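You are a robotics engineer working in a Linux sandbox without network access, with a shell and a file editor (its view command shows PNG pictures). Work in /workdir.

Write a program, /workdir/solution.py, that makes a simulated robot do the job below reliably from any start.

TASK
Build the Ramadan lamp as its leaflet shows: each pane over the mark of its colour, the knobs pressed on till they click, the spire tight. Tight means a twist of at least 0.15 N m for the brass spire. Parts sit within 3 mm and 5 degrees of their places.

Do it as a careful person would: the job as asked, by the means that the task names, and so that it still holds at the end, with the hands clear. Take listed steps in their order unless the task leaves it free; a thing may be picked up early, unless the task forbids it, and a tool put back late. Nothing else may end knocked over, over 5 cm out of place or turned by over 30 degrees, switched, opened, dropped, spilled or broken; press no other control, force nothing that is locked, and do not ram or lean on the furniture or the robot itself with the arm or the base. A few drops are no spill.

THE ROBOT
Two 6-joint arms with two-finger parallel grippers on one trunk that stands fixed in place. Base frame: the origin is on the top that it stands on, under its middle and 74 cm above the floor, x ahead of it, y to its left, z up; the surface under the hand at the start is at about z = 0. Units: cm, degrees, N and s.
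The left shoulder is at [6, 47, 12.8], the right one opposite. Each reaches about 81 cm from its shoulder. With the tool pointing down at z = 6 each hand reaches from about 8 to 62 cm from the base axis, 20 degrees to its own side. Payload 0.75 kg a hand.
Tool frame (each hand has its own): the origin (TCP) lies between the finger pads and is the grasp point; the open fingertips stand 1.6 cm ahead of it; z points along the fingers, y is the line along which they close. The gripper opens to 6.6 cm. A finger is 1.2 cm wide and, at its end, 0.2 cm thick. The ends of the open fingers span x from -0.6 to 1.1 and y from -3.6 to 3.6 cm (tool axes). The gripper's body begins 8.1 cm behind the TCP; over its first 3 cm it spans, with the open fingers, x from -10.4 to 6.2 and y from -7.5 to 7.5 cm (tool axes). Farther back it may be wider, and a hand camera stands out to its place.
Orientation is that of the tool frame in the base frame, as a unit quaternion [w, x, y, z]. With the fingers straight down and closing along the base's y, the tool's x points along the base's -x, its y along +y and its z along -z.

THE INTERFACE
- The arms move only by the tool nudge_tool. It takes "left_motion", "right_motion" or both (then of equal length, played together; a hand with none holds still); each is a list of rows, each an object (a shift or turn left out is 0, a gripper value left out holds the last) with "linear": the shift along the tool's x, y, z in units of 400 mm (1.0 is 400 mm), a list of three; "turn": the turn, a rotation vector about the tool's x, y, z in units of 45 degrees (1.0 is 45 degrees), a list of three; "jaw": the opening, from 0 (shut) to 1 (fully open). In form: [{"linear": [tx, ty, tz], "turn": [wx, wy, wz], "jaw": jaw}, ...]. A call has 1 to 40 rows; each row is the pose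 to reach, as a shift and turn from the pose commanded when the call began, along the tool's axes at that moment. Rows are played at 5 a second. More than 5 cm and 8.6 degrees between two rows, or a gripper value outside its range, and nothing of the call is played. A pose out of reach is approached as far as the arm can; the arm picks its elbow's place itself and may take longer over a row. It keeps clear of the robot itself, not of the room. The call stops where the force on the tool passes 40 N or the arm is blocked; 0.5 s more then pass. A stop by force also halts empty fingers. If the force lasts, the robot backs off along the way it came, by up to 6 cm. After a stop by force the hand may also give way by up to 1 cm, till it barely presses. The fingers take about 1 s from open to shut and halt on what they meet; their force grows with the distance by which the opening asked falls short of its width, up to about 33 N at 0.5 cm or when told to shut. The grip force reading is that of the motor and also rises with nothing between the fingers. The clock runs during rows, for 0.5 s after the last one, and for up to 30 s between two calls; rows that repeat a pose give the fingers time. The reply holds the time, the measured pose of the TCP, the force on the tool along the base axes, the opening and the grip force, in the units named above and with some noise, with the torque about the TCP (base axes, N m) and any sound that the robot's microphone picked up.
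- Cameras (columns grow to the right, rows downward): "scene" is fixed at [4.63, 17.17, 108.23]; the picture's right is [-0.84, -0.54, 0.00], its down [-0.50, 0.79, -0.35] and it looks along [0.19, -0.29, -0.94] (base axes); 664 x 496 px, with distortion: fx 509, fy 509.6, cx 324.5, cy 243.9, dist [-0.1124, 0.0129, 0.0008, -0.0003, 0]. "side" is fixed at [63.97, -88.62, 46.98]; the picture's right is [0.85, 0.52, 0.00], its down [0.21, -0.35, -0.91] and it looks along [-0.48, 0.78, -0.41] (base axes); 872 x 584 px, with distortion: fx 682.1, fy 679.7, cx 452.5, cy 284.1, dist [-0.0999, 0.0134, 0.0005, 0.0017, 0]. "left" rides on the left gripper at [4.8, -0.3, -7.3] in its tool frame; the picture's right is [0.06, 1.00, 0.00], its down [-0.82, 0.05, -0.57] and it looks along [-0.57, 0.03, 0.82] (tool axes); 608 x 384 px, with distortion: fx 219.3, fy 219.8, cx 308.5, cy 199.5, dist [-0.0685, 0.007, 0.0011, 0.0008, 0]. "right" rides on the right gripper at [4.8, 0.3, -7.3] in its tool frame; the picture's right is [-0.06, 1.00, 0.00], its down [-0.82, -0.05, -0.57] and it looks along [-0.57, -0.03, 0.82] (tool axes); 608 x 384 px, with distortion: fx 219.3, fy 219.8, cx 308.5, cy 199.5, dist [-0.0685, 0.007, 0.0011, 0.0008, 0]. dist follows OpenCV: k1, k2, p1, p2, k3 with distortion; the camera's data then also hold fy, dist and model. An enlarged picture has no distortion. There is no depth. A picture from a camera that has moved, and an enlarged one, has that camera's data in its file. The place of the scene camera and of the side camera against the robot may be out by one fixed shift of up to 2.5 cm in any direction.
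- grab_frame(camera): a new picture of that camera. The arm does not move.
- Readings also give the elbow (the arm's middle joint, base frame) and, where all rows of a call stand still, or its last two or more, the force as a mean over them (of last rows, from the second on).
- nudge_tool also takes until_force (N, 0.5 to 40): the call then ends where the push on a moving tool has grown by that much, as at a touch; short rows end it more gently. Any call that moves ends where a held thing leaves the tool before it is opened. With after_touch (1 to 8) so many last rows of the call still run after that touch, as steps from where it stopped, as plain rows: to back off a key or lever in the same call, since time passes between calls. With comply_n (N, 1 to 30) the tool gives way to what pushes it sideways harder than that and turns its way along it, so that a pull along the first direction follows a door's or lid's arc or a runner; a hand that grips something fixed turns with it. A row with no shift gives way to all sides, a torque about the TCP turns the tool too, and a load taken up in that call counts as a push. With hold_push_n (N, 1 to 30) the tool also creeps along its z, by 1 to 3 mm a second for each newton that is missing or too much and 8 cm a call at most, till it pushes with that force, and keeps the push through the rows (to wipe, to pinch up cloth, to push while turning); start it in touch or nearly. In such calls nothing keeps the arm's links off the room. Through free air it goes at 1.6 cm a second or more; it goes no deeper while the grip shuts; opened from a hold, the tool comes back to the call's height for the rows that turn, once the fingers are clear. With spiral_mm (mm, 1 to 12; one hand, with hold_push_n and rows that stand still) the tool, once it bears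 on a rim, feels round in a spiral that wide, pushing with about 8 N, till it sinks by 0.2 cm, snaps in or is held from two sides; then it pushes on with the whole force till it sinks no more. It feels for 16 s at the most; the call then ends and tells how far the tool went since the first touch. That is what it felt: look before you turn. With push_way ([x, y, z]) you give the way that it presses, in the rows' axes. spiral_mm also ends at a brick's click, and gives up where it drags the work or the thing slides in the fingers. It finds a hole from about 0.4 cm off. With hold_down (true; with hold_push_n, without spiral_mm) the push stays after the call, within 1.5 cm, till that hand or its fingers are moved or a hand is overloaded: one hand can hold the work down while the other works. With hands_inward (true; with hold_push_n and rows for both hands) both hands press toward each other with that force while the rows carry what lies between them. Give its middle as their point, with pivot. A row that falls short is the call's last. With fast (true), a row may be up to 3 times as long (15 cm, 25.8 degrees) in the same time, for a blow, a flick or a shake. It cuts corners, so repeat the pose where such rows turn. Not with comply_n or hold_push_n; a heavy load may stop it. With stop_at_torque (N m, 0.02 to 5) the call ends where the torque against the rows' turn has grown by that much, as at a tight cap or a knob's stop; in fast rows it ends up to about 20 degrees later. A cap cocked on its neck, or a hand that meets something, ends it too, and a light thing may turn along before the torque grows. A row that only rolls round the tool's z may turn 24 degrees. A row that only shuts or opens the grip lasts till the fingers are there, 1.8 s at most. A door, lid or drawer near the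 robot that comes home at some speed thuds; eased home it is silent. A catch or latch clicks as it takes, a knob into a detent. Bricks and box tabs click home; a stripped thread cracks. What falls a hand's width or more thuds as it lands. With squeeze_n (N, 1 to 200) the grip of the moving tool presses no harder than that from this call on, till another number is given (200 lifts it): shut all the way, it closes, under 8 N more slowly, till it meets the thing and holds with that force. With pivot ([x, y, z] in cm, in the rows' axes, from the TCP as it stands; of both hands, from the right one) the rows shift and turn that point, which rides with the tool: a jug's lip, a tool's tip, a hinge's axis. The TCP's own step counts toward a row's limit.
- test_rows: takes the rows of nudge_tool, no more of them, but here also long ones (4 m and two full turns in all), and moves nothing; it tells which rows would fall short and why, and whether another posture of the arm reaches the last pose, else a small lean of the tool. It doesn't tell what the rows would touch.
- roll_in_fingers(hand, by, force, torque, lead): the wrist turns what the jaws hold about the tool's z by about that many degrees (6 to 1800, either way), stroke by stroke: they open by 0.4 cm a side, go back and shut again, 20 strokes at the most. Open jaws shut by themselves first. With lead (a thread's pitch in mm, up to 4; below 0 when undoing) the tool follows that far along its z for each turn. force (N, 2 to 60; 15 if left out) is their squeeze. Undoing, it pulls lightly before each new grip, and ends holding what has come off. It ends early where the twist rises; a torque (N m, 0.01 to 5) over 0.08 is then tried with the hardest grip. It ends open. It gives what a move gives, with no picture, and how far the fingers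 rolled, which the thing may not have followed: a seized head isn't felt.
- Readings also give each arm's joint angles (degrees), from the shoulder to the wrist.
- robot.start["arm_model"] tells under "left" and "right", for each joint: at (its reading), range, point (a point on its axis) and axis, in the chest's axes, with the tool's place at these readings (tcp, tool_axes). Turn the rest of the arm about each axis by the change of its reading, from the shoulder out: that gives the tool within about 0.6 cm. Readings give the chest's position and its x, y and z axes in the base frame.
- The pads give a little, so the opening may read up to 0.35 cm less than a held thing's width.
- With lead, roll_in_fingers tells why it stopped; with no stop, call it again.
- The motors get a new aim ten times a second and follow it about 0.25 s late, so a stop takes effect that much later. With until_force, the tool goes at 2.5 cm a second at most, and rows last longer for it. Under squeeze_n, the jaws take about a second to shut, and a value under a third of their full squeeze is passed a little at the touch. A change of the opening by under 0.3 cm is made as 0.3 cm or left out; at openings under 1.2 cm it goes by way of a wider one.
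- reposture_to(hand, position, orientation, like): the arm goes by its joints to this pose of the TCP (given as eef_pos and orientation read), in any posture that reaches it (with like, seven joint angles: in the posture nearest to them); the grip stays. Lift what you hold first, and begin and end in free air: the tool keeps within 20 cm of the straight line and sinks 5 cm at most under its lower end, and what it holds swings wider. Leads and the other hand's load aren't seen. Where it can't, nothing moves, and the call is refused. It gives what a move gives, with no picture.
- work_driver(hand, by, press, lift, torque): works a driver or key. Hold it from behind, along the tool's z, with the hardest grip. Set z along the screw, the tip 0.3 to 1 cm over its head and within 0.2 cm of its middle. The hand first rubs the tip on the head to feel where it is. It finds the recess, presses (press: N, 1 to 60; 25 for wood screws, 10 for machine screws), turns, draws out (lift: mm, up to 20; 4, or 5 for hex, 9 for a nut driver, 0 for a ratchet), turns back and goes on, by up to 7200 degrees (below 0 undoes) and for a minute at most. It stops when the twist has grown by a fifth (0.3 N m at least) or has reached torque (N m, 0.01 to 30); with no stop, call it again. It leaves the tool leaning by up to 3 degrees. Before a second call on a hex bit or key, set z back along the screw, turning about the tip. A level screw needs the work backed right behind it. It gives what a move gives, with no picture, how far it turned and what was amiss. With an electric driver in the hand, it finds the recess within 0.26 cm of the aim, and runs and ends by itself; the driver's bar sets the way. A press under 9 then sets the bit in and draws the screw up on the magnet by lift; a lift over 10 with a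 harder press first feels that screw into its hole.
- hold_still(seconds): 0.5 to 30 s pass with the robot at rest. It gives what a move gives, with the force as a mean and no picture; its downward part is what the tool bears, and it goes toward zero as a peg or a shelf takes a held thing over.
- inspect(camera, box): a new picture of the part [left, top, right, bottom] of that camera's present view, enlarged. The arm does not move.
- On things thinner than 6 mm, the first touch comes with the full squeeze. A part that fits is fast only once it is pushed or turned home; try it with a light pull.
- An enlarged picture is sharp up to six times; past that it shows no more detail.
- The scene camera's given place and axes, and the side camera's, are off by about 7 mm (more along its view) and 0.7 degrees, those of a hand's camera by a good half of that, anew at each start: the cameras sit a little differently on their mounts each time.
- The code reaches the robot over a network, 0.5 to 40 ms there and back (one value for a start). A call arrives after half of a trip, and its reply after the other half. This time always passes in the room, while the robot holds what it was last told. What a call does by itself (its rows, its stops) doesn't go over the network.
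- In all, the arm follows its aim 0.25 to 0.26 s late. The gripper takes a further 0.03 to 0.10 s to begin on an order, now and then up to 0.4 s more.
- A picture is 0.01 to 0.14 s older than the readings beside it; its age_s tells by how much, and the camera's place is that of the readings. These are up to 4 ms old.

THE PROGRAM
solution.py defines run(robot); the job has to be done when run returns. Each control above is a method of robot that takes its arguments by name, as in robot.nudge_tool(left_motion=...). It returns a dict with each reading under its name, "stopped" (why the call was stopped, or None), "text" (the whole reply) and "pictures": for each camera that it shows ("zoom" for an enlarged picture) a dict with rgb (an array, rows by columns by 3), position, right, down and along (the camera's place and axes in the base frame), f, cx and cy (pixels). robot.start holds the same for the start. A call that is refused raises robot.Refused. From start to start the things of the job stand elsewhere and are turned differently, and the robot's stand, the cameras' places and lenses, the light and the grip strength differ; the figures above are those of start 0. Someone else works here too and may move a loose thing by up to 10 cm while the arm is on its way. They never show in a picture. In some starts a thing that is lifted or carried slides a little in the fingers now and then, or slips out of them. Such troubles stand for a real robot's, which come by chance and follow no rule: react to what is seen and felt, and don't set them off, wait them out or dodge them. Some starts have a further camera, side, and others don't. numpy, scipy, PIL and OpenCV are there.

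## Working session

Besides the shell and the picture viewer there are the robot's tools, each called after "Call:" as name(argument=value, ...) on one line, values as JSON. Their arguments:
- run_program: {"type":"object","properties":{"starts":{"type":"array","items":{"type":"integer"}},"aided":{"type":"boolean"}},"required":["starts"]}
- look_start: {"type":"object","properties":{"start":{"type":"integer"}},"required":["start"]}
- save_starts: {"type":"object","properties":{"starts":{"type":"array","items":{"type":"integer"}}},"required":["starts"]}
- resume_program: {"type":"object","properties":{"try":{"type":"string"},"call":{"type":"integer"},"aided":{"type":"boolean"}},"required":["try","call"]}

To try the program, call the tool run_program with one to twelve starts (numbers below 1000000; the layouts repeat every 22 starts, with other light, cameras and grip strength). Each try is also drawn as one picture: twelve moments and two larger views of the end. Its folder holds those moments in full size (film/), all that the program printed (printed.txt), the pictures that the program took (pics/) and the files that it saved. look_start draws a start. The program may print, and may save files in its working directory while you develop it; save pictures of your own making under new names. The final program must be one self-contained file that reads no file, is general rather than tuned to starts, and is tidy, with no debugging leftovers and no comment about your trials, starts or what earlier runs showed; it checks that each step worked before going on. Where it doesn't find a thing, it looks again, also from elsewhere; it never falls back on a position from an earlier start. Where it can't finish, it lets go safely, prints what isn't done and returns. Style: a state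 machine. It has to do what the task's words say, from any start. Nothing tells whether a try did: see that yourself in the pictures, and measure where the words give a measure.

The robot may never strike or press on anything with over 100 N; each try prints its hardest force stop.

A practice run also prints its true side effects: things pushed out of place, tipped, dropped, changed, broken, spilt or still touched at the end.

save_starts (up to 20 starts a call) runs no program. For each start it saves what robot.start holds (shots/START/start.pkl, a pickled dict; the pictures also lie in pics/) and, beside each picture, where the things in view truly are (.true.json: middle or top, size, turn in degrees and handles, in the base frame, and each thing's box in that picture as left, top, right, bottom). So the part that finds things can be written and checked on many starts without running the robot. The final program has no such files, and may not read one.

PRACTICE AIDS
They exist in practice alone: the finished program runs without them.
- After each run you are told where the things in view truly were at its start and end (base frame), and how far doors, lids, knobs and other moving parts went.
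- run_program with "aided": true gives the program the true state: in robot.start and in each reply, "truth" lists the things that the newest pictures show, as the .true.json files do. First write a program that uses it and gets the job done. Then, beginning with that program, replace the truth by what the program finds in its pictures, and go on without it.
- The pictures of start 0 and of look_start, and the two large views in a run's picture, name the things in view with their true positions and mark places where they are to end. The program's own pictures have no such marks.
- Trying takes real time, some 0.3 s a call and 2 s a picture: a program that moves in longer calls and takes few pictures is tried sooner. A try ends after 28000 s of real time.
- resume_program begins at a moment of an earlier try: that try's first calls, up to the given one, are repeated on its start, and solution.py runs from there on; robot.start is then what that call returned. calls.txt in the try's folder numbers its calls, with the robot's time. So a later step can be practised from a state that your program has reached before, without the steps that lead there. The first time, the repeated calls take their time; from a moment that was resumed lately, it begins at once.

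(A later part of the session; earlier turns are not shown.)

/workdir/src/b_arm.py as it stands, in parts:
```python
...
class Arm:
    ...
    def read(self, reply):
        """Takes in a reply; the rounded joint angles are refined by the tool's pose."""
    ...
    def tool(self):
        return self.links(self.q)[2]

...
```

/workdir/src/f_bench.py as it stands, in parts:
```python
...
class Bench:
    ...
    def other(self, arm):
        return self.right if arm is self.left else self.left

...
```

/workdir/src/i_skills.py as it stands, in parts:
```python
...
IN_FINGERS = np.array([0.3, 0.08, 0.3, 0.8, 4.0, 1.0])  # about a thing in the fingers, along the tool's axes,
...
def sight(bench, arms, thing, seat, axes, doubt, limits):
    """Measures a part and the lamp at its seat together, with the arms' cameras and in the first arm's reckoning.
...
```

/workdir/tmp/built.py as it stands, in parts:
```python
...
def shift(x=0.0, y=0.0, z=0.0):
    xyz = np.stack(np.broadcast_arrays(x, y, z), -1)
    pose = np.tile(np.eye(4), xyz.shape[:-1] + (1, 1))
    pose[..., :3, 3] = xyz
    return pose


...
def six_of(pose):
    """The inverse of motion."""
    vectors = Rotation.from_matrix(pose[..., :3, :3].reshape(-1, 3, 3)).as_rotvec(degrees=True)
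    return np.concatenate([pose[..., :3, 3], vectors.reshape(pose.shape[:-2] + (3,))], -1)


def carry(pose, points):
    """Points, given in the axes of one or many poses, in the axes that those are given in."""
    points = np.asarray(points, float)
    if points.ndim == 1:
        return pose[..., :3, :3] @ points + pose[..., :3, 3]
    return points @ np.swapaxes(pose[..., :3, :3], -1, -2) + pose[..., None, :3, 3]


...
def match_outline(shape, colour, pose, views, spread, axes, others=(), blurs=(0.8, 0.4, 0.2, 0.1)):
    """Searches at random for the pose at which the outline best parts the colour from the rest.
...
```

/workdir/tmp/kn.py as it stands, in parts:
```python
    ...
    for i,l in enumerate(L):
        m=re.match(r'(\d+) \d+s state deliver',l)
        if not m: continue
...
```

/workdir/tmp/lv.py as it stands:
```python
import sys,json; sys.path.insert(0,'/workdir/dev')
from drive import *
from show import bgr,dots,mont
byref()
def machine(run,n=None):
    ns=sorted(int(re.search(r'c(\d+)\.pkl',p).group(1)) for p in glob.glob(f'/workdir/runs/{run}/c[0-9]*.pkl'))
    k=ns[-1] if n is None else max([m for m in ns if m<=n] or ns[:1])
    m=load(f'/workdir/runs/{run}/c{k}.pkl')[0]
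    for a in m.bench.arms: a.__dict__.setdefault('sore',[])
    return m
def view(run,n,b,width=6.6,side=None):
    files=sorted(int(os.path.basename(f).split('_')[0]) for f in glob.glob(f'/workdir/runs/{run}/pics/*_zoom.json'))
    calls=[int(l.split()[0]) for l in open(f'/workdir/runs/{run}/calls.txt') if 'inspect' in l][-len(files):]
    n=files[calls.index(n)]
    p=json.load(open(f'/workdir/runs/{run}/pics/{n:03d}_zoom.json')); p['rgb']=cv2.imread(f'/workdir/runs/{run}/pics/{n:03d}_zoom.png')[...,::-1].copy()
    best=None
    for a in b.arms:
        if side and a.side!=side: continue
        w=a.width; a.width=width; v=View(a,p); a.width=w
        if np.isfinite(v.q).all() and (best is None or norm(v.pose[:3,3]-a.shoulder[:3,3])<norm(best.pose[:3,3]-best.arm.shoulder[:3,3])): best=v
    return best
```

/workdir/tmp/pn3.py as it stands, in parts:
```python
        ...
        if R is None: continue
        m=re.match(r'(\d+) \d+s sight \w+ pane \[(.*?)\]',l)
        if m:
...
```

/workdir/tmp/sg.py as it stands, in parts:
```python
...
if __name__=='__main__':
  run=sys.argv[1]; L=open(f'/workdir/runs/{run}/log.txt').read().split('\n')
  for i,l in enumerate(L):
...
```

View /workdir/tmp/m.jpg

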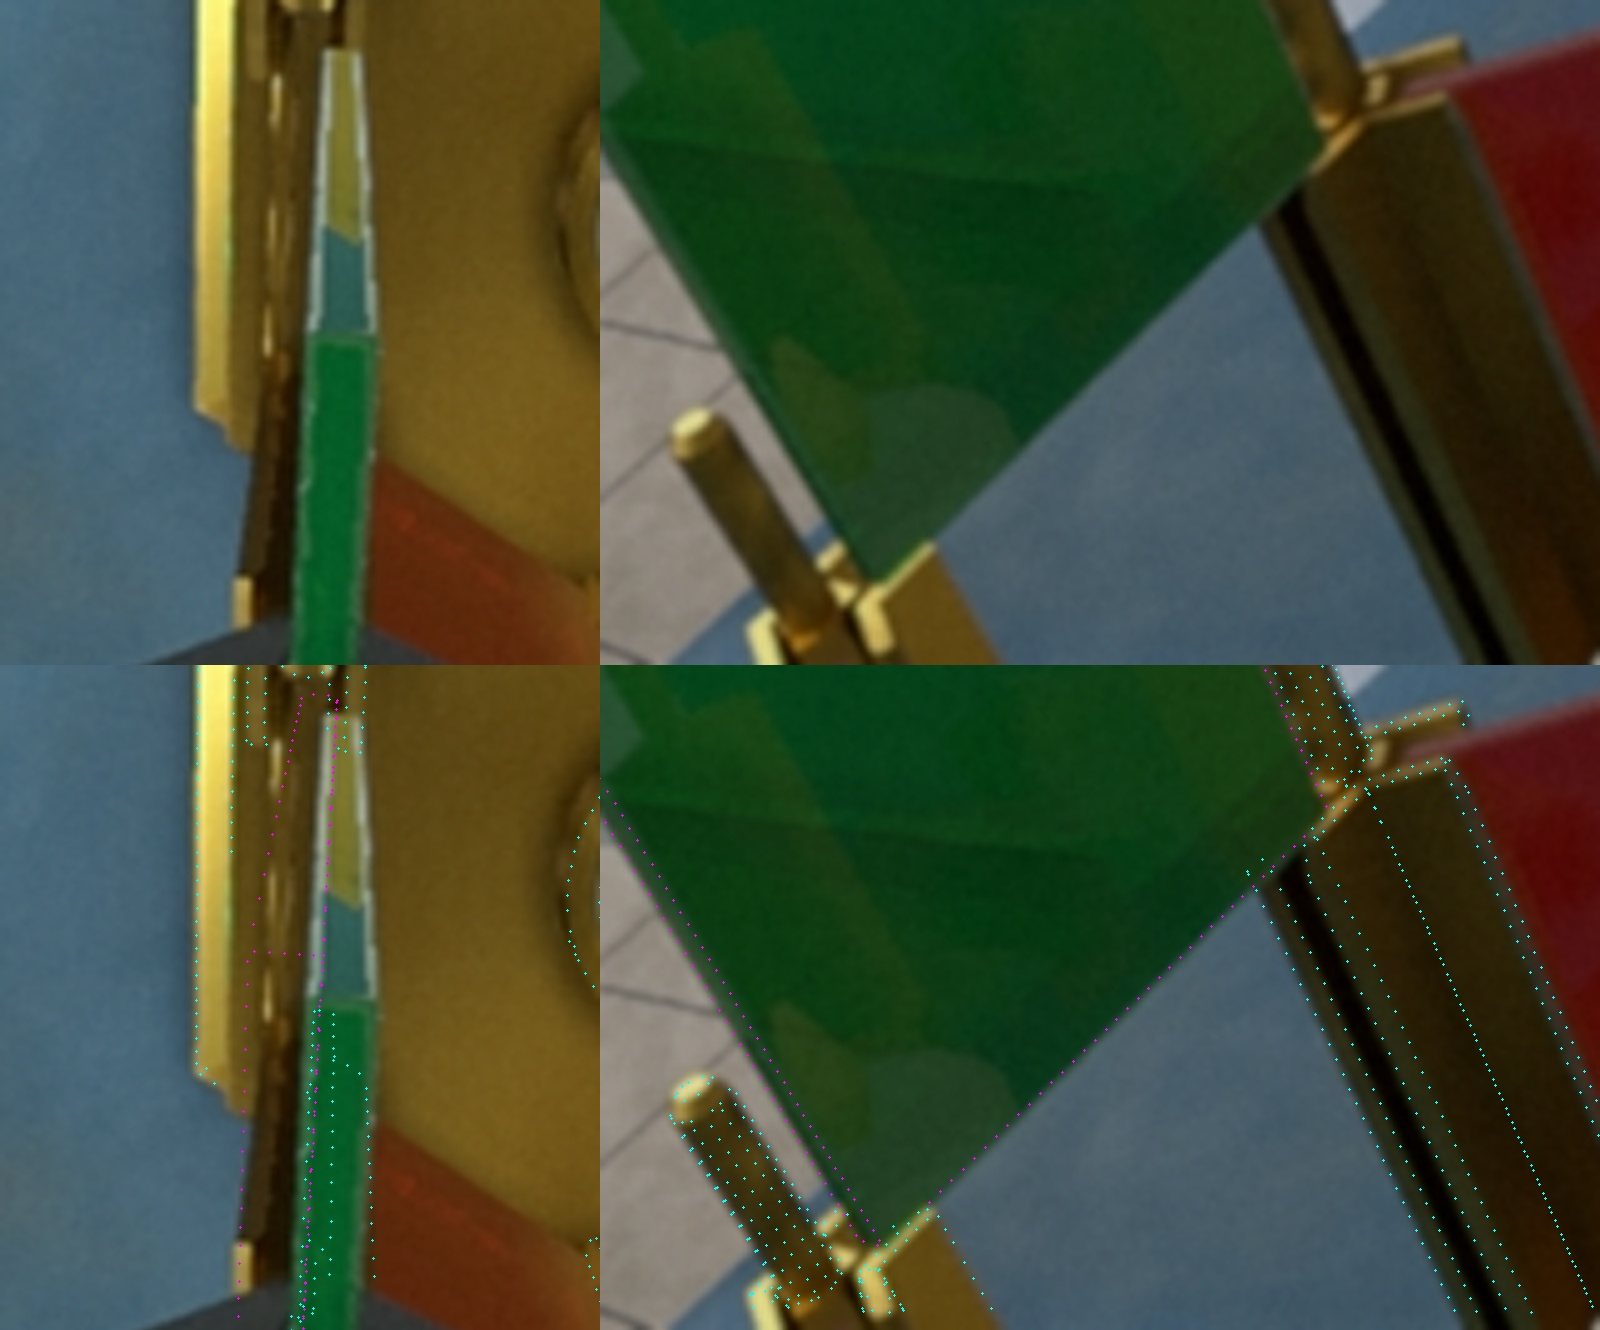

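```bash
cd /workdir; cat src/f_bench.py
```

```text
from e2_things import *

# --------------------------------------------------------------------------------------- the bench

WHOLE_TABLE = [(x, y * side) for side in (1, -1) for y, row in ((48, (54, 37, 20)), (28, (3, 20, 37, 54)), (6, (54, 37, 20, 3)))
               for x in row]


def places_round(point, radius):
    return point[:2] + radius * np.array([(0, 0), (1, 0), (0.3, 1), (-0.8, 0.6), (-0.8, -0.6), (0.3, -1)])


def unseen_ground():
    """Heights to keep above while the table has not been looked at."""
    return np.maximum(16 + 2.2 * np.maximum(map_points()[..., 0] - 50, 0), robot_ground())


def robot_ground():
    """Heights of the camera mast and of the arms' feet."""
    x, y = np.moveaxis(map_points(), -1, 0)
    mast, foot = np.hypot(np.maximum(x, 0), y), np.hypot(np.maximum(x - 6, 0), abs(y) - 47)
    return np.select([mast < 2.6, mast < 3.7, mast < 4.9, (foot < 5.5) & (x > 0), foot < 6.9, foot < 10.6],
                     [99, 12, 7, 21, 9.5, 1.0], 0).astype(np.float32)


class Bench:
    """What is known of the table, and the arms' safe ways over it."""

    def __init__(self, robot):
        self.left, self.right = self.arms = [Arm(robot, "left"), Arm(robot, "right")]
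        self.ground = unseen_ground()
        self.table = None  # a mask of its top on the map
        self.things = []
        self.steps = []  # the leaflet's steps, each a list of seats
        self.haze = np.zeros(CELLS, np.float32)  # heights that a lost thing may reach
        self.setbacks = 0  # since the last part was fitted

    @property
    def seats(self):
        return sum(self.steps, [])

    @property
    def lamp(self):
        """The frame and all that is on it."""
        return [self.the(frame)] + [seat.thing for seat in self.seats if seat.thing]

    @property
    def loose(self):
        return [thing for thing in self.things if thing not in self.lamp]

    def move_lamp(self, pose):
        change = shift(*pose[:2, 3]) @ turn(Z, heading(pose[:3, 0])) @ inv(self.the(frame).pose)
        for thing in self.lamp:
            thing.pose = change @ thing.pose

    def whims(self, shape):
        """Random costs, so that a choice that has failed is not made again and again."""
        return np.random.default_rng().random(shape) * min(0.6 * self.setbacks, 3)

    def forget(self, thing):
        self.things.remove(thing)
        self.haze[footprint(*thing.body, 10)] = thing.kind.shape.corners[:, 2].max() + WOOD_TOP

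    def lacks(self, kind):
        return kind.count - sum(thing.kind is kind for thing in self.things)

    def the(self, kind):
        return next(thing for thing in self.things if thing.kind is kind)

    def pose_of(self, seat):
        return self.the(seat.base).pose @ seat.place

    def set_down(self, thing):
        """Gives a thing the height of the top that lies under it."""
        cell = cells(thing.middle)
        on_wood = any(footprint(*other.body, 0)[cell] for other in self.things if other.kind in (board, rack))
        top = WOOD_TOP if on_wood else min(self.ground[cell], WOOD_TOP) if thing.kind is collar else robot_ground()[cell]
        thing.pose = shift(z=top - thing.support) @ thing.pose

    def other(self, arm):
        return self.right if arm is self.left else self.left

    def bodies(self, *without):
        return [thing.body for thing in self.things if thing not in without]

    def obstacles(self, *without):
        return Obstacles(np.maximum(self.ground, self.haze), self.bodies(*without, self.left.held, self.right.held))

    def room(self, *without, avoid=False):
        """For each cell of the map, how far the bare table reaches round it."""
        taken = np.any([footprint(*body, 0) for body in self.bodies(*without)], 0) | avoid
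        return cv2.distanceTransform((self.table & (self.ground == 0) & ~taken).astype(np.uint8), cv2.DIST_L2, 5) * CELL

    def roomy(self, arm, alone=False):
        """A test for joint readings at which the arm and its load may travel."""
        obstacles, other = self.obstacles(), self.other(arm)
        load = carry(arm.grip, arm.held.kind.shape.skin(1.0)) if arm.held else None
        points = coarse_points(other, other.q)
        least = 0 if alone else min(ARMS_APART, apart(arm, arm.q, points) - 0.4)
        return lambda q: is_clear(arm, q, obstacles, load) & (apart(arm, q, points) > least)

    def back_out(self, arm):
        """Raises the hand, straight up if it can, till it has room to travel."""
        roomy, tool = self.roomy(arm, alone=True), arm.tool
        homeward = unit((arm.shoulder - tool)[:3, 3] * (1, 1, 0))
        for way in (UP, unit(UP - tool[:3, 2]), unit(UP + homeward), homeward):
            poses = shift(*np.outer(way, np.arange(0, 24, 0.7))) @ tool
            q = arm.solve(poses)
            good = roomy(q) & np.logical_and.accumulate(np.isfinite(q).all(1))
            if good[0]:
                return
            if good.any():
                return arm.step_to(poses[good.argmax()])

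    def go(self, arm, q):
        self.back_out(arm)
        ends = [[end, *arm.solve(shift(z=[4, 9, 15]) @ arm.links(end)[2])] for end in (arm.q, q)]
        arm.follow(find_route(*ends, self.roomy(arm)))

    def come_to(self, arm, tool, way, distance):
        """Brings the hand to a distance from a pose, travelling the last of it along the way toward that pose."""
        for rise in (way, UP):
            poses = shift(*np.outer(rise, np.arange(0, 22, 0.5))) @ shift(*way * distance) @ tool
            q = arm.solve(poses)
            good = self.roomy(arm)(q) & np.logical_and.accumulate(allowed(q))
            if good.any():
                break
        else:
            arm.sore.append(arm.solve(tool))
            raise Setback("no room for the hand to come in")
        first = good.argmax()
        first += first > 0 and good[first + 1:first + 2].any()
        self.go(arm, q[first])
        arm.settle(poses[first], 0.25, tries=2)
        if first:
            arm.step_to(poses[0], 1.0)

    def park(self, arm):
        side = np.sign(arm.shoulder[1, 3])
        q = arm.solve(shift(26, 42 * side, 29) @ turn(Y, 180))
        if abs(q - arm.q).max() > 5:
            self.go(arm, q)

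    def viewpoints(self, arm, point, distances, slants, pitch=24):
        """Joint readings and camera poses that show a point in the part of the picture above the fingers."""
        distance, slant, azimuth, roll = grid(distances, slants, np.arange(0, 360, 30), np.arange(0, 360, 30))
        cameras = (shift(*point) @ turn(Z, azimuth) @ turn(Y, slant) @ shift(z=distance) @ turn(X, 180)
                   @ turn(Z, roll) @ turn(X, -pitch))[(slant > 0) | (azimuth == 0)]
        q = arm.solve(cameras @ inv(arm.eye))
        return q[allowed(q)], cameras[allowed(q)]

    def face(self, arm, thing, distances, slants, liking=lambda ways: 0, strokes=(0,)):
        """Moves a camera to where it sees most of a thing; liking rates the directions from the thing to it.
        It leaves room for the other hand to rise and sink by the strokes."""
        q, cameras = self.viewpoints(arm, thing.middle, distances, slants)
        other = self.other(arm)
        swept = carry(shift(z=strokes), coarse_points(other, other.q))
        places, place = np.unique(cameras[:, :3, 3].round(2), axis=0, return_inverse=True)
        points = carry(thing.pose, thing.kind.shape.skin(thing.kind.shape.radius / 2))
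        blockers = self.bodies(thing) + other.bodies
        hidden = np.array([np.any([shape.hides(shift(*-eye) @ pose, points - eye) for shape, pose in blockers], 0).mean()
                           for eye in places])
        rays = cameras[:, :3, 3] - thing.middle
        cost = (4 * hidden + self.whims(len(places)) / 3)[place.ravel()] + norm(rays) / 15 - liking(unit(rays))
        cost += norm(q - arm.q) / 500 + balanced(q)
        roomy = self.roomy(arm)
        for batch in np.array_split(q[np.argsort(cost)], len(q) // 60 + 1):
            for choice in batch[roomy(batch) & (apart(arm, batch, swept) > ARMS_APART + 0.5)][:1]:
                return self.go(arm, choice)
        raise Setback(f"the {arm.side} camera cannot face the {thing.kind.name}")

    def take_over(self, arm, opening=JAW):
        """Makes an empty hand ready for work, with the other one out of its way."""
        self.back_out(arm)
        self.park(self.other(arm))
        arm.set_jaw(opening)

    def sweep(self, places=WHOLE_TABLE):
        """Wide pictures of these places on the table."""
        views = []
        for place in places:
            arm = self.left if place[1] > 0 else self.right
            arm = self.other(arm) if arm.held else arm
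            self.take_over(arm)
            q, cameras = self.viewpoints(arm, (*place, 0), [34, 38], [0, 10, 20, 30], 28)
            cost = norm(cameras[:, :2, 3] - place) + 15 * abs(cameras[:, 0, 0]) + 0.03 * norm(q - arm.q)
            q = q[np.argsort(cost + 4 * self.whims(len(q)))[:150]]
            for choice in q[self.roomy(arm)(q)][:1]:
                self.go(arm, choice)
                views.append(photograph(arm))
        return views


def seen_from_above(view, image, height):
    """A picture of a view laid onto the map at a height."""
    lens = np.array([[view.focal, 0, view.centre[0]], [0, view.focal, view.centre[1]], [0, 0, 1]])
    plane = np.array([[0, CELL, CORNER[0]], [CELL, 0, CORNER[1]], [0, 0, height], [0, 0, 1]])
    return cv2.warpPerspective(image, lens @ inv(view.pose)[:3] @ plane, CELLS[::-1], flags=cv2.INTER_LINEAR | cv2.WARP_INVERSE_MAP)


def spot_frame(views):
    """The frame is the only brass thing that fills a disc as wide as its deck."""
    guesses = []
    for view in views:
        brass = seen_from_above(view, view.tint("brass"), DECK - 1)
        filled = cv2.filter2D(brass, -1, disc(6.6) / disc(6.6).sum())
        cell = np.unravel_index(filled.argmax(), CELLS)
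        guesses.append((filled[cell], CORNER + CELL * np.array(cell), view))
    found = []
    for _, place, view in sorted(guesses, key=lambda guess: -guess[0])[:4]:
        for yaw in (0, 20, 40):
            found.append(measure_frame(view, shift(*place) @ turn(Z, yaw), 1.0, 8))
    pose, share = max(found, key=lambda result: result[1])
    if share < 0.4:
        raise Setback("the frame is not to be seen")
    return shift(*pose[:2, 3]) @ turn(Z, heading(pose[:3, 0]))


def measure_frame(view, pose, doubt, yaw_doubt):
    spread = np.array([doubt, doubt, doubt, 2 * doubt, 2 * doubt, yaw_doubt])
    pose, _ = match_outline(FRAME, "brass", pose, [view], spread, pose @ shift(z=5), blurs=(1.2, 0.6, 0.3, 0.15)[int(doubt < 1):])
    sighting = Sighting(view, FRAME, pose, [])
    search_edges([sighting], pose @ shift(z=5), spread, [0.4, 0.4, 0.4, 0, 0, 3], 2)
    return sighting.pose, sighting.agreeing


def fit_errors(sightings, frame):
    """Sets the arms' errors so that all sightings (view, frame's pose in the camera's axes) agree.

    Gives the frame's pose and each sighting's misfit in cm.
    """
    marks = hexagon([(7, 0), (5.6, PIN_TOP)]).reshape(-1, 3)
    arms = list(dict.fromkeys(view.arm for view, _ in sightings))
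    doubts = np.array([[0.2] * 3 + [0.3] * 3, [2.0] * 6, [0.4] * 6, [0.4] * 3 + [0.6] * 3])

    def misfits(x):
        pose = frame @ motion(np.c_[x[:, :2], np.zeros((len(x), 3)), x[:, 2]])
        rows = []
        for view, seen in sightings:
            errors = x[:, 3:].reshape(len(x), -1, 4, 6)[:, arms.index(view.arm)] * doubts
            camera = view.arm.links(view.q, errors)[2] @ view.arm.mount @ motion(errors[:, 3])
            expected, wanted = carry(inv(camera) @ pose, marks), carry(seen, marks)
            rows.append((expected[..., :2] / expected[..., 2:] - wanted[:, :2] / wanted[:, 2:]) * wanted[:, 2:])
        return np.stack(rows, 1).reshape(len(x), len(sightings), -1)

    x = least_squares(lambda x: np.c_[misfits(x).reshape(len(x), -1) / 0.03, x[:, 3:]], 3 + 24 * len(arms), 4)
    for arm, errors in zip(arms, x[3:].reshape(-1, 4, 6) * doubts):
        arm.errors = errors
    return frame @ shift(x[0], x[1]) @ turn(Z, x[2]), np.sqrt(np.mean(misfits(x[None])[0] ** 2, 1))


def calibrate(bench, pose):
    """Finds each arm's errors from pictures of the frame, taken in very different postures.

    Gives the frame's pose and the views.
    """
    sightings = []
    for arm in bench.arms[::-1]:
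        bench.take_over(arm)
        q, _ = bench.viewpoints(arm, carry(pose, (0, 0, 6)), [28, 35], [0, 15, 30, 45], 22)
        q = q[bench.roomy(arm)(q) & ~balanced(q)]
        chosen, seen = [q[norm(q - q.mean(0)).argmin()]], 0
        while len(chosen) < 9:
            chosen.append(q[(norm((q[:, None] - chosen) * (2, 1.5, 1.2, 1, 1, 0.4)).min(1) + 10 * bench.whims(len(q))).argmax()])
        while chosen:
            bench.go(arm, chosen.pop(norm(np.array(chosen) - arm.q).argmin()))
            view = photograph(arm, carry(pose, (0, 0, 6)), 12 if seen < 2 else 10)
            found, share = measure_frame(view, pose, *((1.5, 4) if seen < 3 else (0.5, 1.5)))
            note("cal", arm.side, round(share, 2))
            if share > 0.65:
                sightings.append((view, inv(view.pose) @ found))
                pose, misfits = fit_errors(sightings, pose)
                seen += 1
            elif seen + len(chosen) < 7:
                break
        if seen > 7 and misfits.max() > 0.06:
            del sightings[misfits.argmax()]
            pose, misfits = fit_errors(sightings, pose)
        if seen < 7 or misfits.max() > 0.08:
            raise Setback("the pictures of the frame do not agree")
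    note("calibrated", six_of(pose), misfits)
    return pose, [view for view, _ in sightings]


def read_marks(views, pose):
    """How red the mark on each side of the frame is, from -1 for green to 1."""
    redness = []
    for side in pose @ SIXFOLD:
        points, total, weight = carry(side, [(x, 6.76, 3.11) for x in np.linspace(-1.5, 1.5, 7)]), 0, 30
        for view in views:
            size = unit(view.pose[:3, 3] - points[3]) @ side[:3, 1] * view.scale(points[3])
            shown = view.inside(view.pixels(points)) & ~view.hidden(points, view.blockers)
            if size > 3.5 and shown.any():
                total += size * sample((view.tint("red") - view.tint("green")).astype(np.float32), view.pixels(points[shown])).sum()
                weight += size * shown.sum()
        redness.append(total / weight)
    return np.array(redness)
```

```bash
cd /workdir; cat src/h_plan.py
```

```text
from g_survey import *

# -------------------------------------------------------------------------------- choosing grips

LOOK = 4.5  # how far from a grip the hand stops for a last look
HOP = 5.0  # the cost of putting a part down and gripping it anew


def away(tool):
    """The direction from which the open hand comes to a grip."""
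    return unit(UP - tool[..., :3, 2])


def lift_needed(kind, pose, obstacles):
    """How far a part has to be lifted from a pose to have room to travel."""
    lifts = np.arange(1, 22, 0.5)
    points = carry(shift(z=lifts) @ pose, kind.shape.skin(1.0))
    return lifts[np.argmax((obstacles.gap(points) >= ROOM) & (points[..., 2].min(-1) >= 3))] + 0.3


def soreness(arm, q):
    """A cost for postures that are like those in which steps have failed."""
    return 3 * np.sum(abs(q[:, None] - np.reshape(arm.sore, (-1, 6))).max(-1) < 20, 1)


def grip_costs(arm, kind, poses, lifts, obstacles, final=False):
    """The cost of each grip on a part at each of these poses, in each of the part's twin turns."""
    tools = poses[:, None, None] @ kind.twins @ np.array([grip.pose for grip in kind.grips])[:, None]
    costs = np.full(tools.shape[:3], np.inf)
    sound = (abs(tools[..., 2, 1]) < 0.12) & (tools[..., 2, 2] < 0.05) & (carry(tools, PAD)[..., 2] > 0)
    for number, grip in enumerate(kind.grips):
        which, twin = np.nonzero(sound[:, number] & (grip.final or not final))
        tool = tools[which, number, twin]
        stations = [tool, shift(*away(tool).T * LOOK) @ tool, shift(z=np.asarray(lifts)[which]) @ tool]
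        q = arm.solve(np.array(stations))
        keep = np.flatnonzero(allowed(q).all(0) & np.all(np.ptp(q, axis=0) < 60, -1) & (off_turret(arm, tool) > -0.5))
        tips, body = gaps(arm, q[0, keep], obstacles, grip.opening)
        tips, body, keep = (values[(tips >= 0.05) & (body >= 0.8)] for values in (tips, body, keep))
        free = np.minimum(*gaps(arm, q[1, keep], obstacles, grip.opening)) >= 0.5
        margin = np.minimum(q[:, keep] - LOWEST, HIGHEST - q[:, keep]).min((0, 2), initial=99)
        cost = (grip.cost + ((180 - lean(tool[keep])) / 50) ** 2 + 3 * np.maximum(0.3 - tips, 0) + 0.7 * (MARGINS[-1] - body)
                + np.maximum(1 - margin / 15, 0) ** 2 + abs(q[0, keep, 5]) / 500
                + 1.5 * np.maximum(0.7 - off_turret(arm, tool[keep]), 0) + soreness(arm, q[0, keep]))
        costs[which[keep[free]], number, twin[keep[free]]] = cost[free]
    return costs


def can_grip(bench, kind, pose, obstacles):
    """Whether either hand has a fair grip on a part at a pose."""
    lifts = [lift_needed(kind, pose, obstacles)]
    return any(grip_costs(arm, kind, pose[None], lifts, obstacles).min() < 4.5 for arm in bench.arms)


def free_spots(bench, thing, avoid):
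    """Places on the table with the most room, at which a thing may be put down."""
    room, points = bench.room(thing, avoid=avoid), map_points()
    reach = np.min([norm(points - arm.shoulder[:2, 3]) for arm in bench.arms], 0)
    merit = np.where((room > thing.kind.shape.radius + 1.2) & (reach < 52) & (points[..., 0] > 4), np.minimum(room, 10), -99)
    merit -= 0.12 * norm(points - (24, 0))
    spots = []
    while merit.max() > -50 and len(spots) < 14:
        spots.append(points[np.unravel_index(merit.argmax(), CELLS)])
        merit[norm(points - spots[-1]) < 9] = -99
    return spots


@dataclass
class Move:
    """One grip on a thing: it is taken at one of its twin poses and let go at another pose."""
    arm: Arm
    thing: Thing
    grip: Grip
    twin: np.ndarray
    goal: np.ndarray  # in the axes of the seat, if there is one
    seat: Seat
    place: np.ndarray = None  # the seat's pose as this arm's camera saw it last


class HemmedIn(Setback):
    """There is no room for the fingers round a part."""


def plan(bench, thing, seats=(), avoid=False, begun=None):
    """The first move on the cheapest way to one of the seats or, with none given, to a spot off the mask avoid.

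    A move that is begun goes on in the grip that the fingers have now.
    """
    kind, obstacles = thing.kind, bench.obstacles(thing)
    if begun:
        kind = replace(kind, grips=[replace(begun.grip, pose=inv(begun.arm.grip)), *kind.grips])

    def costs_at(poses, final=False):
        lifts = [lift_needed(kind, pose, obstacles) for pose in poses]
        return np.array([grip_costs(arm, kind, np.array(poses), lifts, obstacles, final) for arm in bench.arms]).swapaxes(0, 1)

    def links(here, there):
        return (here.min(-1)[:, None] + there.min(-1)).min((2, 3))

    goals, start = [bench.pose_of(seat) for seat in seats], costs_at([thing.pose])
    start += bench.whims(start.shape[:3] + (1,))
    if begun:
        start[:] = np.inf
        start[0, bench.arms.index(begun.arm), 0, 0] = 0
    if not np.isfinite(start).any():
        raise HemmedIn(f"there is no room to grip the {kind.name}")
    ends = costs_at(goals, True) if seats else start[:0]
    onward = np.zeros(len(seats))
    if links(start, ends).min(initial=np.inf) > HOP + 4:
        rests = [rest for rest in kind.rests if rest is kind.rests[0] or lean(rest.pose) < 1]
        stops = [shift(*spot) @ turn(Z, yaw) @ rest.pose for spot in free_spots(bench, thing, avoid)
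                 for rest in rests for yaw in rest.few_yaws if kind.shape is not PANE]
        stops += [thing.rest] if begun and thing.rest is not None else []
        if stops:
            costs = costs_at(stops)
            further = HOP + norm(np.array(stops)[:, :2, 3] - (24, 0)) / 25 + (links(costs, ends).min(1) if seats else 0)
            further = np.minimum(further, HOP + (links(costs, costs) + further).min(1))
            goals, ends, onward = goals + stops, np.concatenate([ends, costs]), np.concatenate([onward, further])
    ends += bench.whims(ends.shape)
    totals = start.min(-1) + ends.min(-1) + onward[:, None, None]
    if not np.isfinite(totals).any():
        raise Setback(f"there is no way to bring the {kind.name} to its place")
    goal, arm, grip = np.unravel_index(totals.argmin(), totals.shape)
    plan.cost = totals.min()
    first, last = kind.twins[start[0, arm, grip].argmin()], kind.twins[ends[goal, arm, grip].argmin()]
    goal, seat = (last, seats[goal]) if goal < len(seats) else (goals[goal] @ last, None)
    return Move(bench.arms[arm], thing, kind.grips[grip], first, goal, seat)


def plan_on_seat(bench, seat, choice):
    """The best of a choice of grips on a part that is on its seat."""
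    thing, obstacles = seat.thing, bench.obstacles(seat.thing)
    costs = np.array([grip_costs(arm, replace(thing.kind, grips=choice), thing.pose[None], [seat.hover + 1.3], obstacles, True)[0]
                      for arm in bench.arms])
    if not np.isfinite(costs).any():
        raise Setback(f"there is no room to get at the {thing.kind.name}")
    arm, grip, twin = np.unravel_index(np.argmin(costs + bench.whims(costs.shape)), costs.shape)
    twin = thing.kind.twins[twin]
    return Move(bench.arms[arm], thing, choice[grip], twin, twin, seat)


def plan_push(bench, thing):
    """How to push a part that is hemmed in toward where it can be gripped: (arm, the tool's first pose, its stroke)."""
    kind, room, lengths = thing.kind, bench.room(thing), np.arange(17)
    with_it, without_it = bench.obstacles(), bench.obstacles(thing)
    aside, height, yaw, slant, roll = grid([-0.4, 0, 0.4], [0.6, 0.85], fan(90, 30), [0, 12, 24, 40], np.arange(0, 360, 30))
    postures = shift(0, aside, height) @ turn(Z, yaw) @ turn(Y, 180 - slant) @ turn(Z, roll - yaw) @ shift(*-PAD)
    postures, merits = (values[(slant > 0) | (yaw == 0)] for values in (postures, (slant / 50) ** 2 + abs(aside) + 2 * height))
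    options = []
    for bearing in np.arange(0, 360, 15):
        course = turn(Z, heading(thing.pose[:3, 2]) + bearing)
        way = course[:3, 0]
        spare = room[cells(thing.middle + np.outer(lengths, way))]
        passable = lengths[np.logical_and.accumulate(spare > min(spare[0], kind.shape.radius) - 0.3)]
        needed = next((n for n in passable[2:-2:3] if can_grip(bench, kind, shift(*n * way) @ thing.pose, without_it)), 0)
        behind = ((carry(thing.pose, kind.shape.corners) - thing.middle) @ way).min() - 1.0
        for arm in bench.arms if needed else ():
            tools = shift(*thing.middle[:2], thing.support) @ course @ shift(behind) @ postures
            costs = merits + needed / 5 + 2 * abs(np.sin(np.radians(bearing)))
            for ahead, above in [(0, 0), (0, 3)] + [(n, 0) for n in np.arange(1.5, needed + 3.5, 1.5)]:
                station = shift(*ahead * way + above * UP) @ tools
                q = arm.solve(station)
                good = allowed(q) & (off_turret(arm, station) > -0.5)
                tips, body = gaps(arm, q[good], without_it if ahead else with_it, 0)
                costs = costs[good] + np.maximum(0.4 - tips, 0) + 0.05 * (MARGINS[-1] - body) + soreness(arm, q[good]) / 5
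                tools, costs = (values[(tips >= 0.05) & (body >= 0.8)] for values in (tools[good], costs))
                if ahead > 2 and len(tools):
                    options.append((costs.min() + max(needed + 2 - ahead, 0), arm, tools[costs.argmin()], ahead * way))
    if not options:
        raise Setback(f"there is no way to get at the {kind.name}")
    return min(options, key=lambda option: option[0])[1:]


# -------------------------------------------------------------------------- a site for the frame

POST_GRIPS = [shift(6.32, 0, 11.2) @ turn(Z, side) @ turn(Y, 180) @ shift(-PAD[0]) for side in (90, -90)]


def trail(pose, bearing, length):
    """The poses of the frame as the post on its x axis is pulled along a straight line, for each cm."""
    steps = np.arange(length + 1)
    lag = 2 * np.degrees(np.arctan(np.tan(np.radians(bearing) / 2) * np.exp(-steps / PIN_CIRCLE)))
    return pose @ shift(PIN_CIRCLE) @ turn(Z, bearing) @ shift(steps) @ turn(Z, -lag) @ shift(-PIN_CIRCLE)


def site_faults(bench, places):
    """By how many cm places of the frame are too far from the arm that fetches the panes, and from the other arm."""
    panes = np.mean([thing.middle for thing in bench.loose if thing.kind.shape in (PANE, RACK)] or [UP], 0)
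    near, far = sorted((arm.shoulder[:2, 3] for arm in bench.arms), key=lambda shoulder: norm(shoulder - panes[:2]))
    return (np.maximum(norm(places - near) - 44.5, 0) + 0.5 * np.maximum(norm(places - far) - 56, 0)
            + np.maximum(14 - places[..., 0], 0))


def plan_pull(bench):
    """How best to draw the frame within reach: (arm, grip, its poses, the loose things in the way), or None."""
    lamp = bench.the(frame)
    if site_faults(bench, lamp.pose[:2, 3]) < 1.5:
        return None
    loose = [thing for thing in bench.loose if thing.kind in (candle, knob, spire, blue_bead, white_bead)]
    room = bench.room(*bench.lamp, *loose)
    rim = hexagon([(7.4, 0)])[0]
    rim = np.vstack([rim, (rim + np.roll(rim, 1, 0)) / 2])
    obstacles, options = bench.obstacles(*bench.lamp), []
    for corner, bearing in itertools.product(SIXFOLD, fan(60, 10)):
        poses = trail(lamp.pose @ corner, bearing, 30)
        spare = room[cells(carry(poses, rim))].min(1)
        local = np.array([carry(inv(poses), thing.middle)[:, :2] for thing in loose]).reshape(-1, len(poses), 2)
        distance = (local @ SIXFOLD[:, :2, 1].T).max(-1) - 7.4 - np.reshape([min(t.kind.shape.radius, 2) for t in loose], (-1, 1))
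        hit = np.logical_or.accumulate(distance < np.minimum(0.8, distance[:, :1] - 0.1), 1)
        cost = (site_faults(bench, poses[:, :2, 3]) + 1.2 * hit.sum(0) + 0.4 * np.sum((distance < 3) & ~hit, 0)
                + 0.04 * np.arange(len(poses)) + abs(bearing) / 60 + 0.3 * np.maximum(2.5 - spare, 0))
        cost[np.logical_or.accumulate(spare < min(1.0, spare[0] - 0.2))] = np.inf
        for arm, grip in itertools.product(bench.arms, POST_GRIPS):
            q = arm.solve(np.array([poses @ grip, shift(z=7) @ poses @ grip]))
            good = allowed(q).all(0) & (abs(np.diff(q[0, :, 5], prepend=q[0, 0, 5])) < 40) & np.isfinite(cost)
            good[good] = np.minimum(*gaps(arm, q[0, good], obstacles, 3)) > 0.7
            last = np.where(np.logical_and.accumulate(good), cost, np.inf).argmin()
            if last > 1:
                options.append((cost[last], arm, grip, poses[:last + 1], [t for t, h in zip(loose, hit[:, last]) if h]))
    if not options:
        return None
    _, arm, grip, poses, in_the_way = min(options, key=lambda option: option[0])
    if site_faults(bench, poses[-1, :2, 3]) > site_faults(bench, lamp.pose[:2, 3]) - 0.7:
        return None
    for thing in loose:
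        if thing not in in_the_way and norm((thing.middle - poses[-1, :3, 3])[:2]) < 18:
            afterward = Obstacles(bench.ground, bench.bodies(*bench.lamp, thing) + [(LAMP_BODY, poses[-1])])
            if not can_grip(bench, thing.kind, thing.pose, afterward):
                in_the_way.append(thing)
    return arm, grip, poses, in_the_way
```

```bash
cd /workdir/tmp; cat > pn4.py <<'E'
from lv import *
import i_skills,a_geometry,sg
A=shift(*PAD-(0,0,0.6))
def one(run,n):
    m=machine(run,n); b=m.bench; mv=m.move; arm=mv.arm; other=b.other(arm)
    if arm.held is None or mv.grip not in PANE_GRIPS and abs(carry(inv(mv.grip.pose),(0,0,9))[1])>1e-3: return
    vs=[view(run,k,b,width=w,side=a.side) for k,(a,w) in zip([int(l.split()[0]) for l in open(f'/workdir/runs/{run}/calls.txt') if 'inspect' in l and int(l.split()[0])<=n][-4:],[(arm,arm.width)]*2+[(other,6.6)]*2)]
    if any(v is None for v in vs): return
    arm.q,other.q,other.width=vs[0].q,vs[2].q,6.6
    G=arm.grip.copy(); out=[]
    for variant in (0,1):
        it=iter(vs); i_skills.photograph=lambda *a:next(it)
        mv.thing.pose=arm.tool@G
        if variant:
            mv.thing.pose,c=match_outline(PANE,mv.thing.kind.colour,mv.thing.pose,[vs[0]],np.array([0,.15,0,0,0,0]),arm.tool@A,arm.bodies,(.1,.06))
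            y0=six_of(inv(A)@inv(arm.tool)@mv.thing.pose@inv(G)@A)[1]
        pose,place,seen=sight(b,[arm,other],mv.thing,mv.seat,arm.tool@A,IN_FINGERS,[1.5,0,1.5,0,30,0])
        out.append((six_of(inv(A)@inv(arm.tool)@pose@inv(G)@A)[1],(inv(arm.tool)@pose-G)[1,3],seen))
    return '[%+.2f %+.2f %.2f| c%+.2f %+.2f %+.2f %.2f]'%(*out[0],y0,*out[1])
for run in sys.argv[1:]:
    L=open(f'/workdir/runs/{run}/log.txt').read().split('\n'); first=False; print(run)
    for l in L:
        if 'state deliver' in l: first=True
        k=re.match(r'(\d+) \d+s sight \w+ pane \[(.*?)\]',l)
        if k and first and len(re.findall(r'\d/\d',l))>=6:
            first=False; r=one(run,int(k.group(1)))
            if r: print(' ',k.group(1),'old',k.group(2).split()[1],r.replace('0.','.'),flush=True)
E
(python pn4.py 041_start25 041_start23 041_start22 041_start24 > a.txt &  python pn4.py 041_start26 041_start6 041_start7 041_start8 > b.txt; wait); cat a.txt b.txt
```

```text
041_start25
  229 old 0. [+.04 -.01 .58| c+.13 +.12 +.11 .70]
  330 old 0.14 [+.11 +.17 .67| c+.13 +.14 +.16 .73]
  529 old -0.09 [+.10 +.03 .70| c+.13 +.14 +.14 .71]
  631 old -0.24 [+.11 +.09 .75| c+.12 +.13 +.14 .60]
  1401 old 0.12 [+.12 +.21 .57| c+.13 +.15 +.18 .70]
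  1501 old -0.12 [+.12 +.11 .70| c+.13 +.15 +.18 .71]
041_start23
  431 old -0.36 [+.06 +.04 .78| c+.07 +.06 +.05 .65]
  874 old 0.11 [+.06 +.10 .78| c+.07 +.08 +.12 .78]
  970 old -0.17 [+.05 +.04 .85| c+.06 +.05 +.03 .86]
  1072 old -0.03 [+.07 +.12 .76| c+.07 +.07 +.12 .77]
  1174 old -0.16 [+.03 +.01 .73| c+.07 +.06 +.07 .83]
  1271 old 0.1 [+.07 +.13 .79| c+.06 +.07 +.07 .82]
041_start22
  299 old 0.13 [+.07 +.07 .82| c+.11 +.09 +.08 .82]
  399 old -0.05 [+.05 +.06 .69| c+.02 +.05 +.06 .70]
  501 old -0.32 [+.07 +.08 .85| c+.10 +.07 +.08 .85]
  603 old 0.1 [+.04 +.05 .75| c+.11 +.08 +.07 .85]
  700 old -0.04 [+.03 +.06 .78| c+.11 +.08 +.07 .84]
  817 old -0.03 [+.05 +.07 .77| c+.16 +.12 +.09 .80]
  919 old 0.09 [-.00 -.01 .75| c+.12 +.10 +.10 .85]
041_start24
  375 old -0.03 [+.07 +.11 .81| c+.09 +.09 +.10 .80]
  509 old 0.08 [+.07 +.08 .79| c+.09 +.08 +.09 .81]
  610 old 0.14 [+.06 +.11 .76| c+.10 +.10 +.11 .80]
  711 old -0.05 [+.08 +.11 .82| c+.10 +.09 +.10 .80]
  911 old 0.08 [+.08 +.10 .80| c+.10 +.08 +.09 .81]
  1013 old -0.12 [+.06 +.13 .91| c+.12 +.08 +.08 .91]
041_start26
  310 old -0.18 [+.02 -.01 .74| c+.03 +.02 -.01 .74]
  408 old -0.01 [+.04 +.05 .79| c+.04 +.04 +.05 .80]
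  719 old -0.22 [+.01 -.02 .83| c+.04 +.03 -.00 .86]
  820 old 0.01 [+.03 +.06 .78| c+.03 +.03 +.06 .78]
  918 old -0.18 [-.03 -.01 .67| c+.03 +.00 +.05 .69]
  1020 old 0.1 [+.04 +.05 .84| c+.04 +.04 +.05 .84]
041_start6
  350 old 0. [-.03 -.05 .72| c-.07 -.07 -.02 .74]
  486 old 0.07 [-.05 -.02 .87| c-.06 -.04 -.01 .88]
  582 old 0.27 [-.07 -.06 .75| c-.06 -.07 -.09 .78]
  715 old 0.26 [-.04 +.04 .78| c-.06 -.06 -.03 .76]
  851 old 0.05 [-.05 -.12 .71| c-.07 -.08 -.07 .77]
  986 old -0.02 [-.04 -.04 .79| c-.07 -.08 -.08 .81]
041_start7
  259 old 0.06 [-.04 -.02 .83| c-.04 -.04 -.02 .83]
  559 old 0.08 [-.04 -.04 .96| c-.04 -.04 -.04 .96]
  657 old 0.05 [-.03 -.05 .85| c-.03 -.03 -.00 .86]
  758 old 0.02 [-.03 -.02 .82| c-.03 -.03 -.02 .82]
  856 old 0.1 [-.03 -.03 .92| c-.04 -.03 -.03 .92]
  954 old -0. [-.02 +.03 .86| c-.03 -.02 +.03 .86]
041_start8
  348 old 0. [-.02 -.06 .65| c-.06 -.08 -.08 .77]
  450 old -0.03 [-.01 -.06 .60| c-.08 -.09 -.08 .73]
  648 old -0.05 [-.07 -.07 .88| c-.07 -.08 -.08 .90]
  747 old -0.04 [-.01 -.06 .66| c-.06 -.09 -.09 .79]
  851 old -0.03 [-.05 -.08 .66| c-.06 -.09 -.07 .73]
  948 old 0.03 [-.07 -.07 .80| c-.05 -.07 -.07 .80]
```

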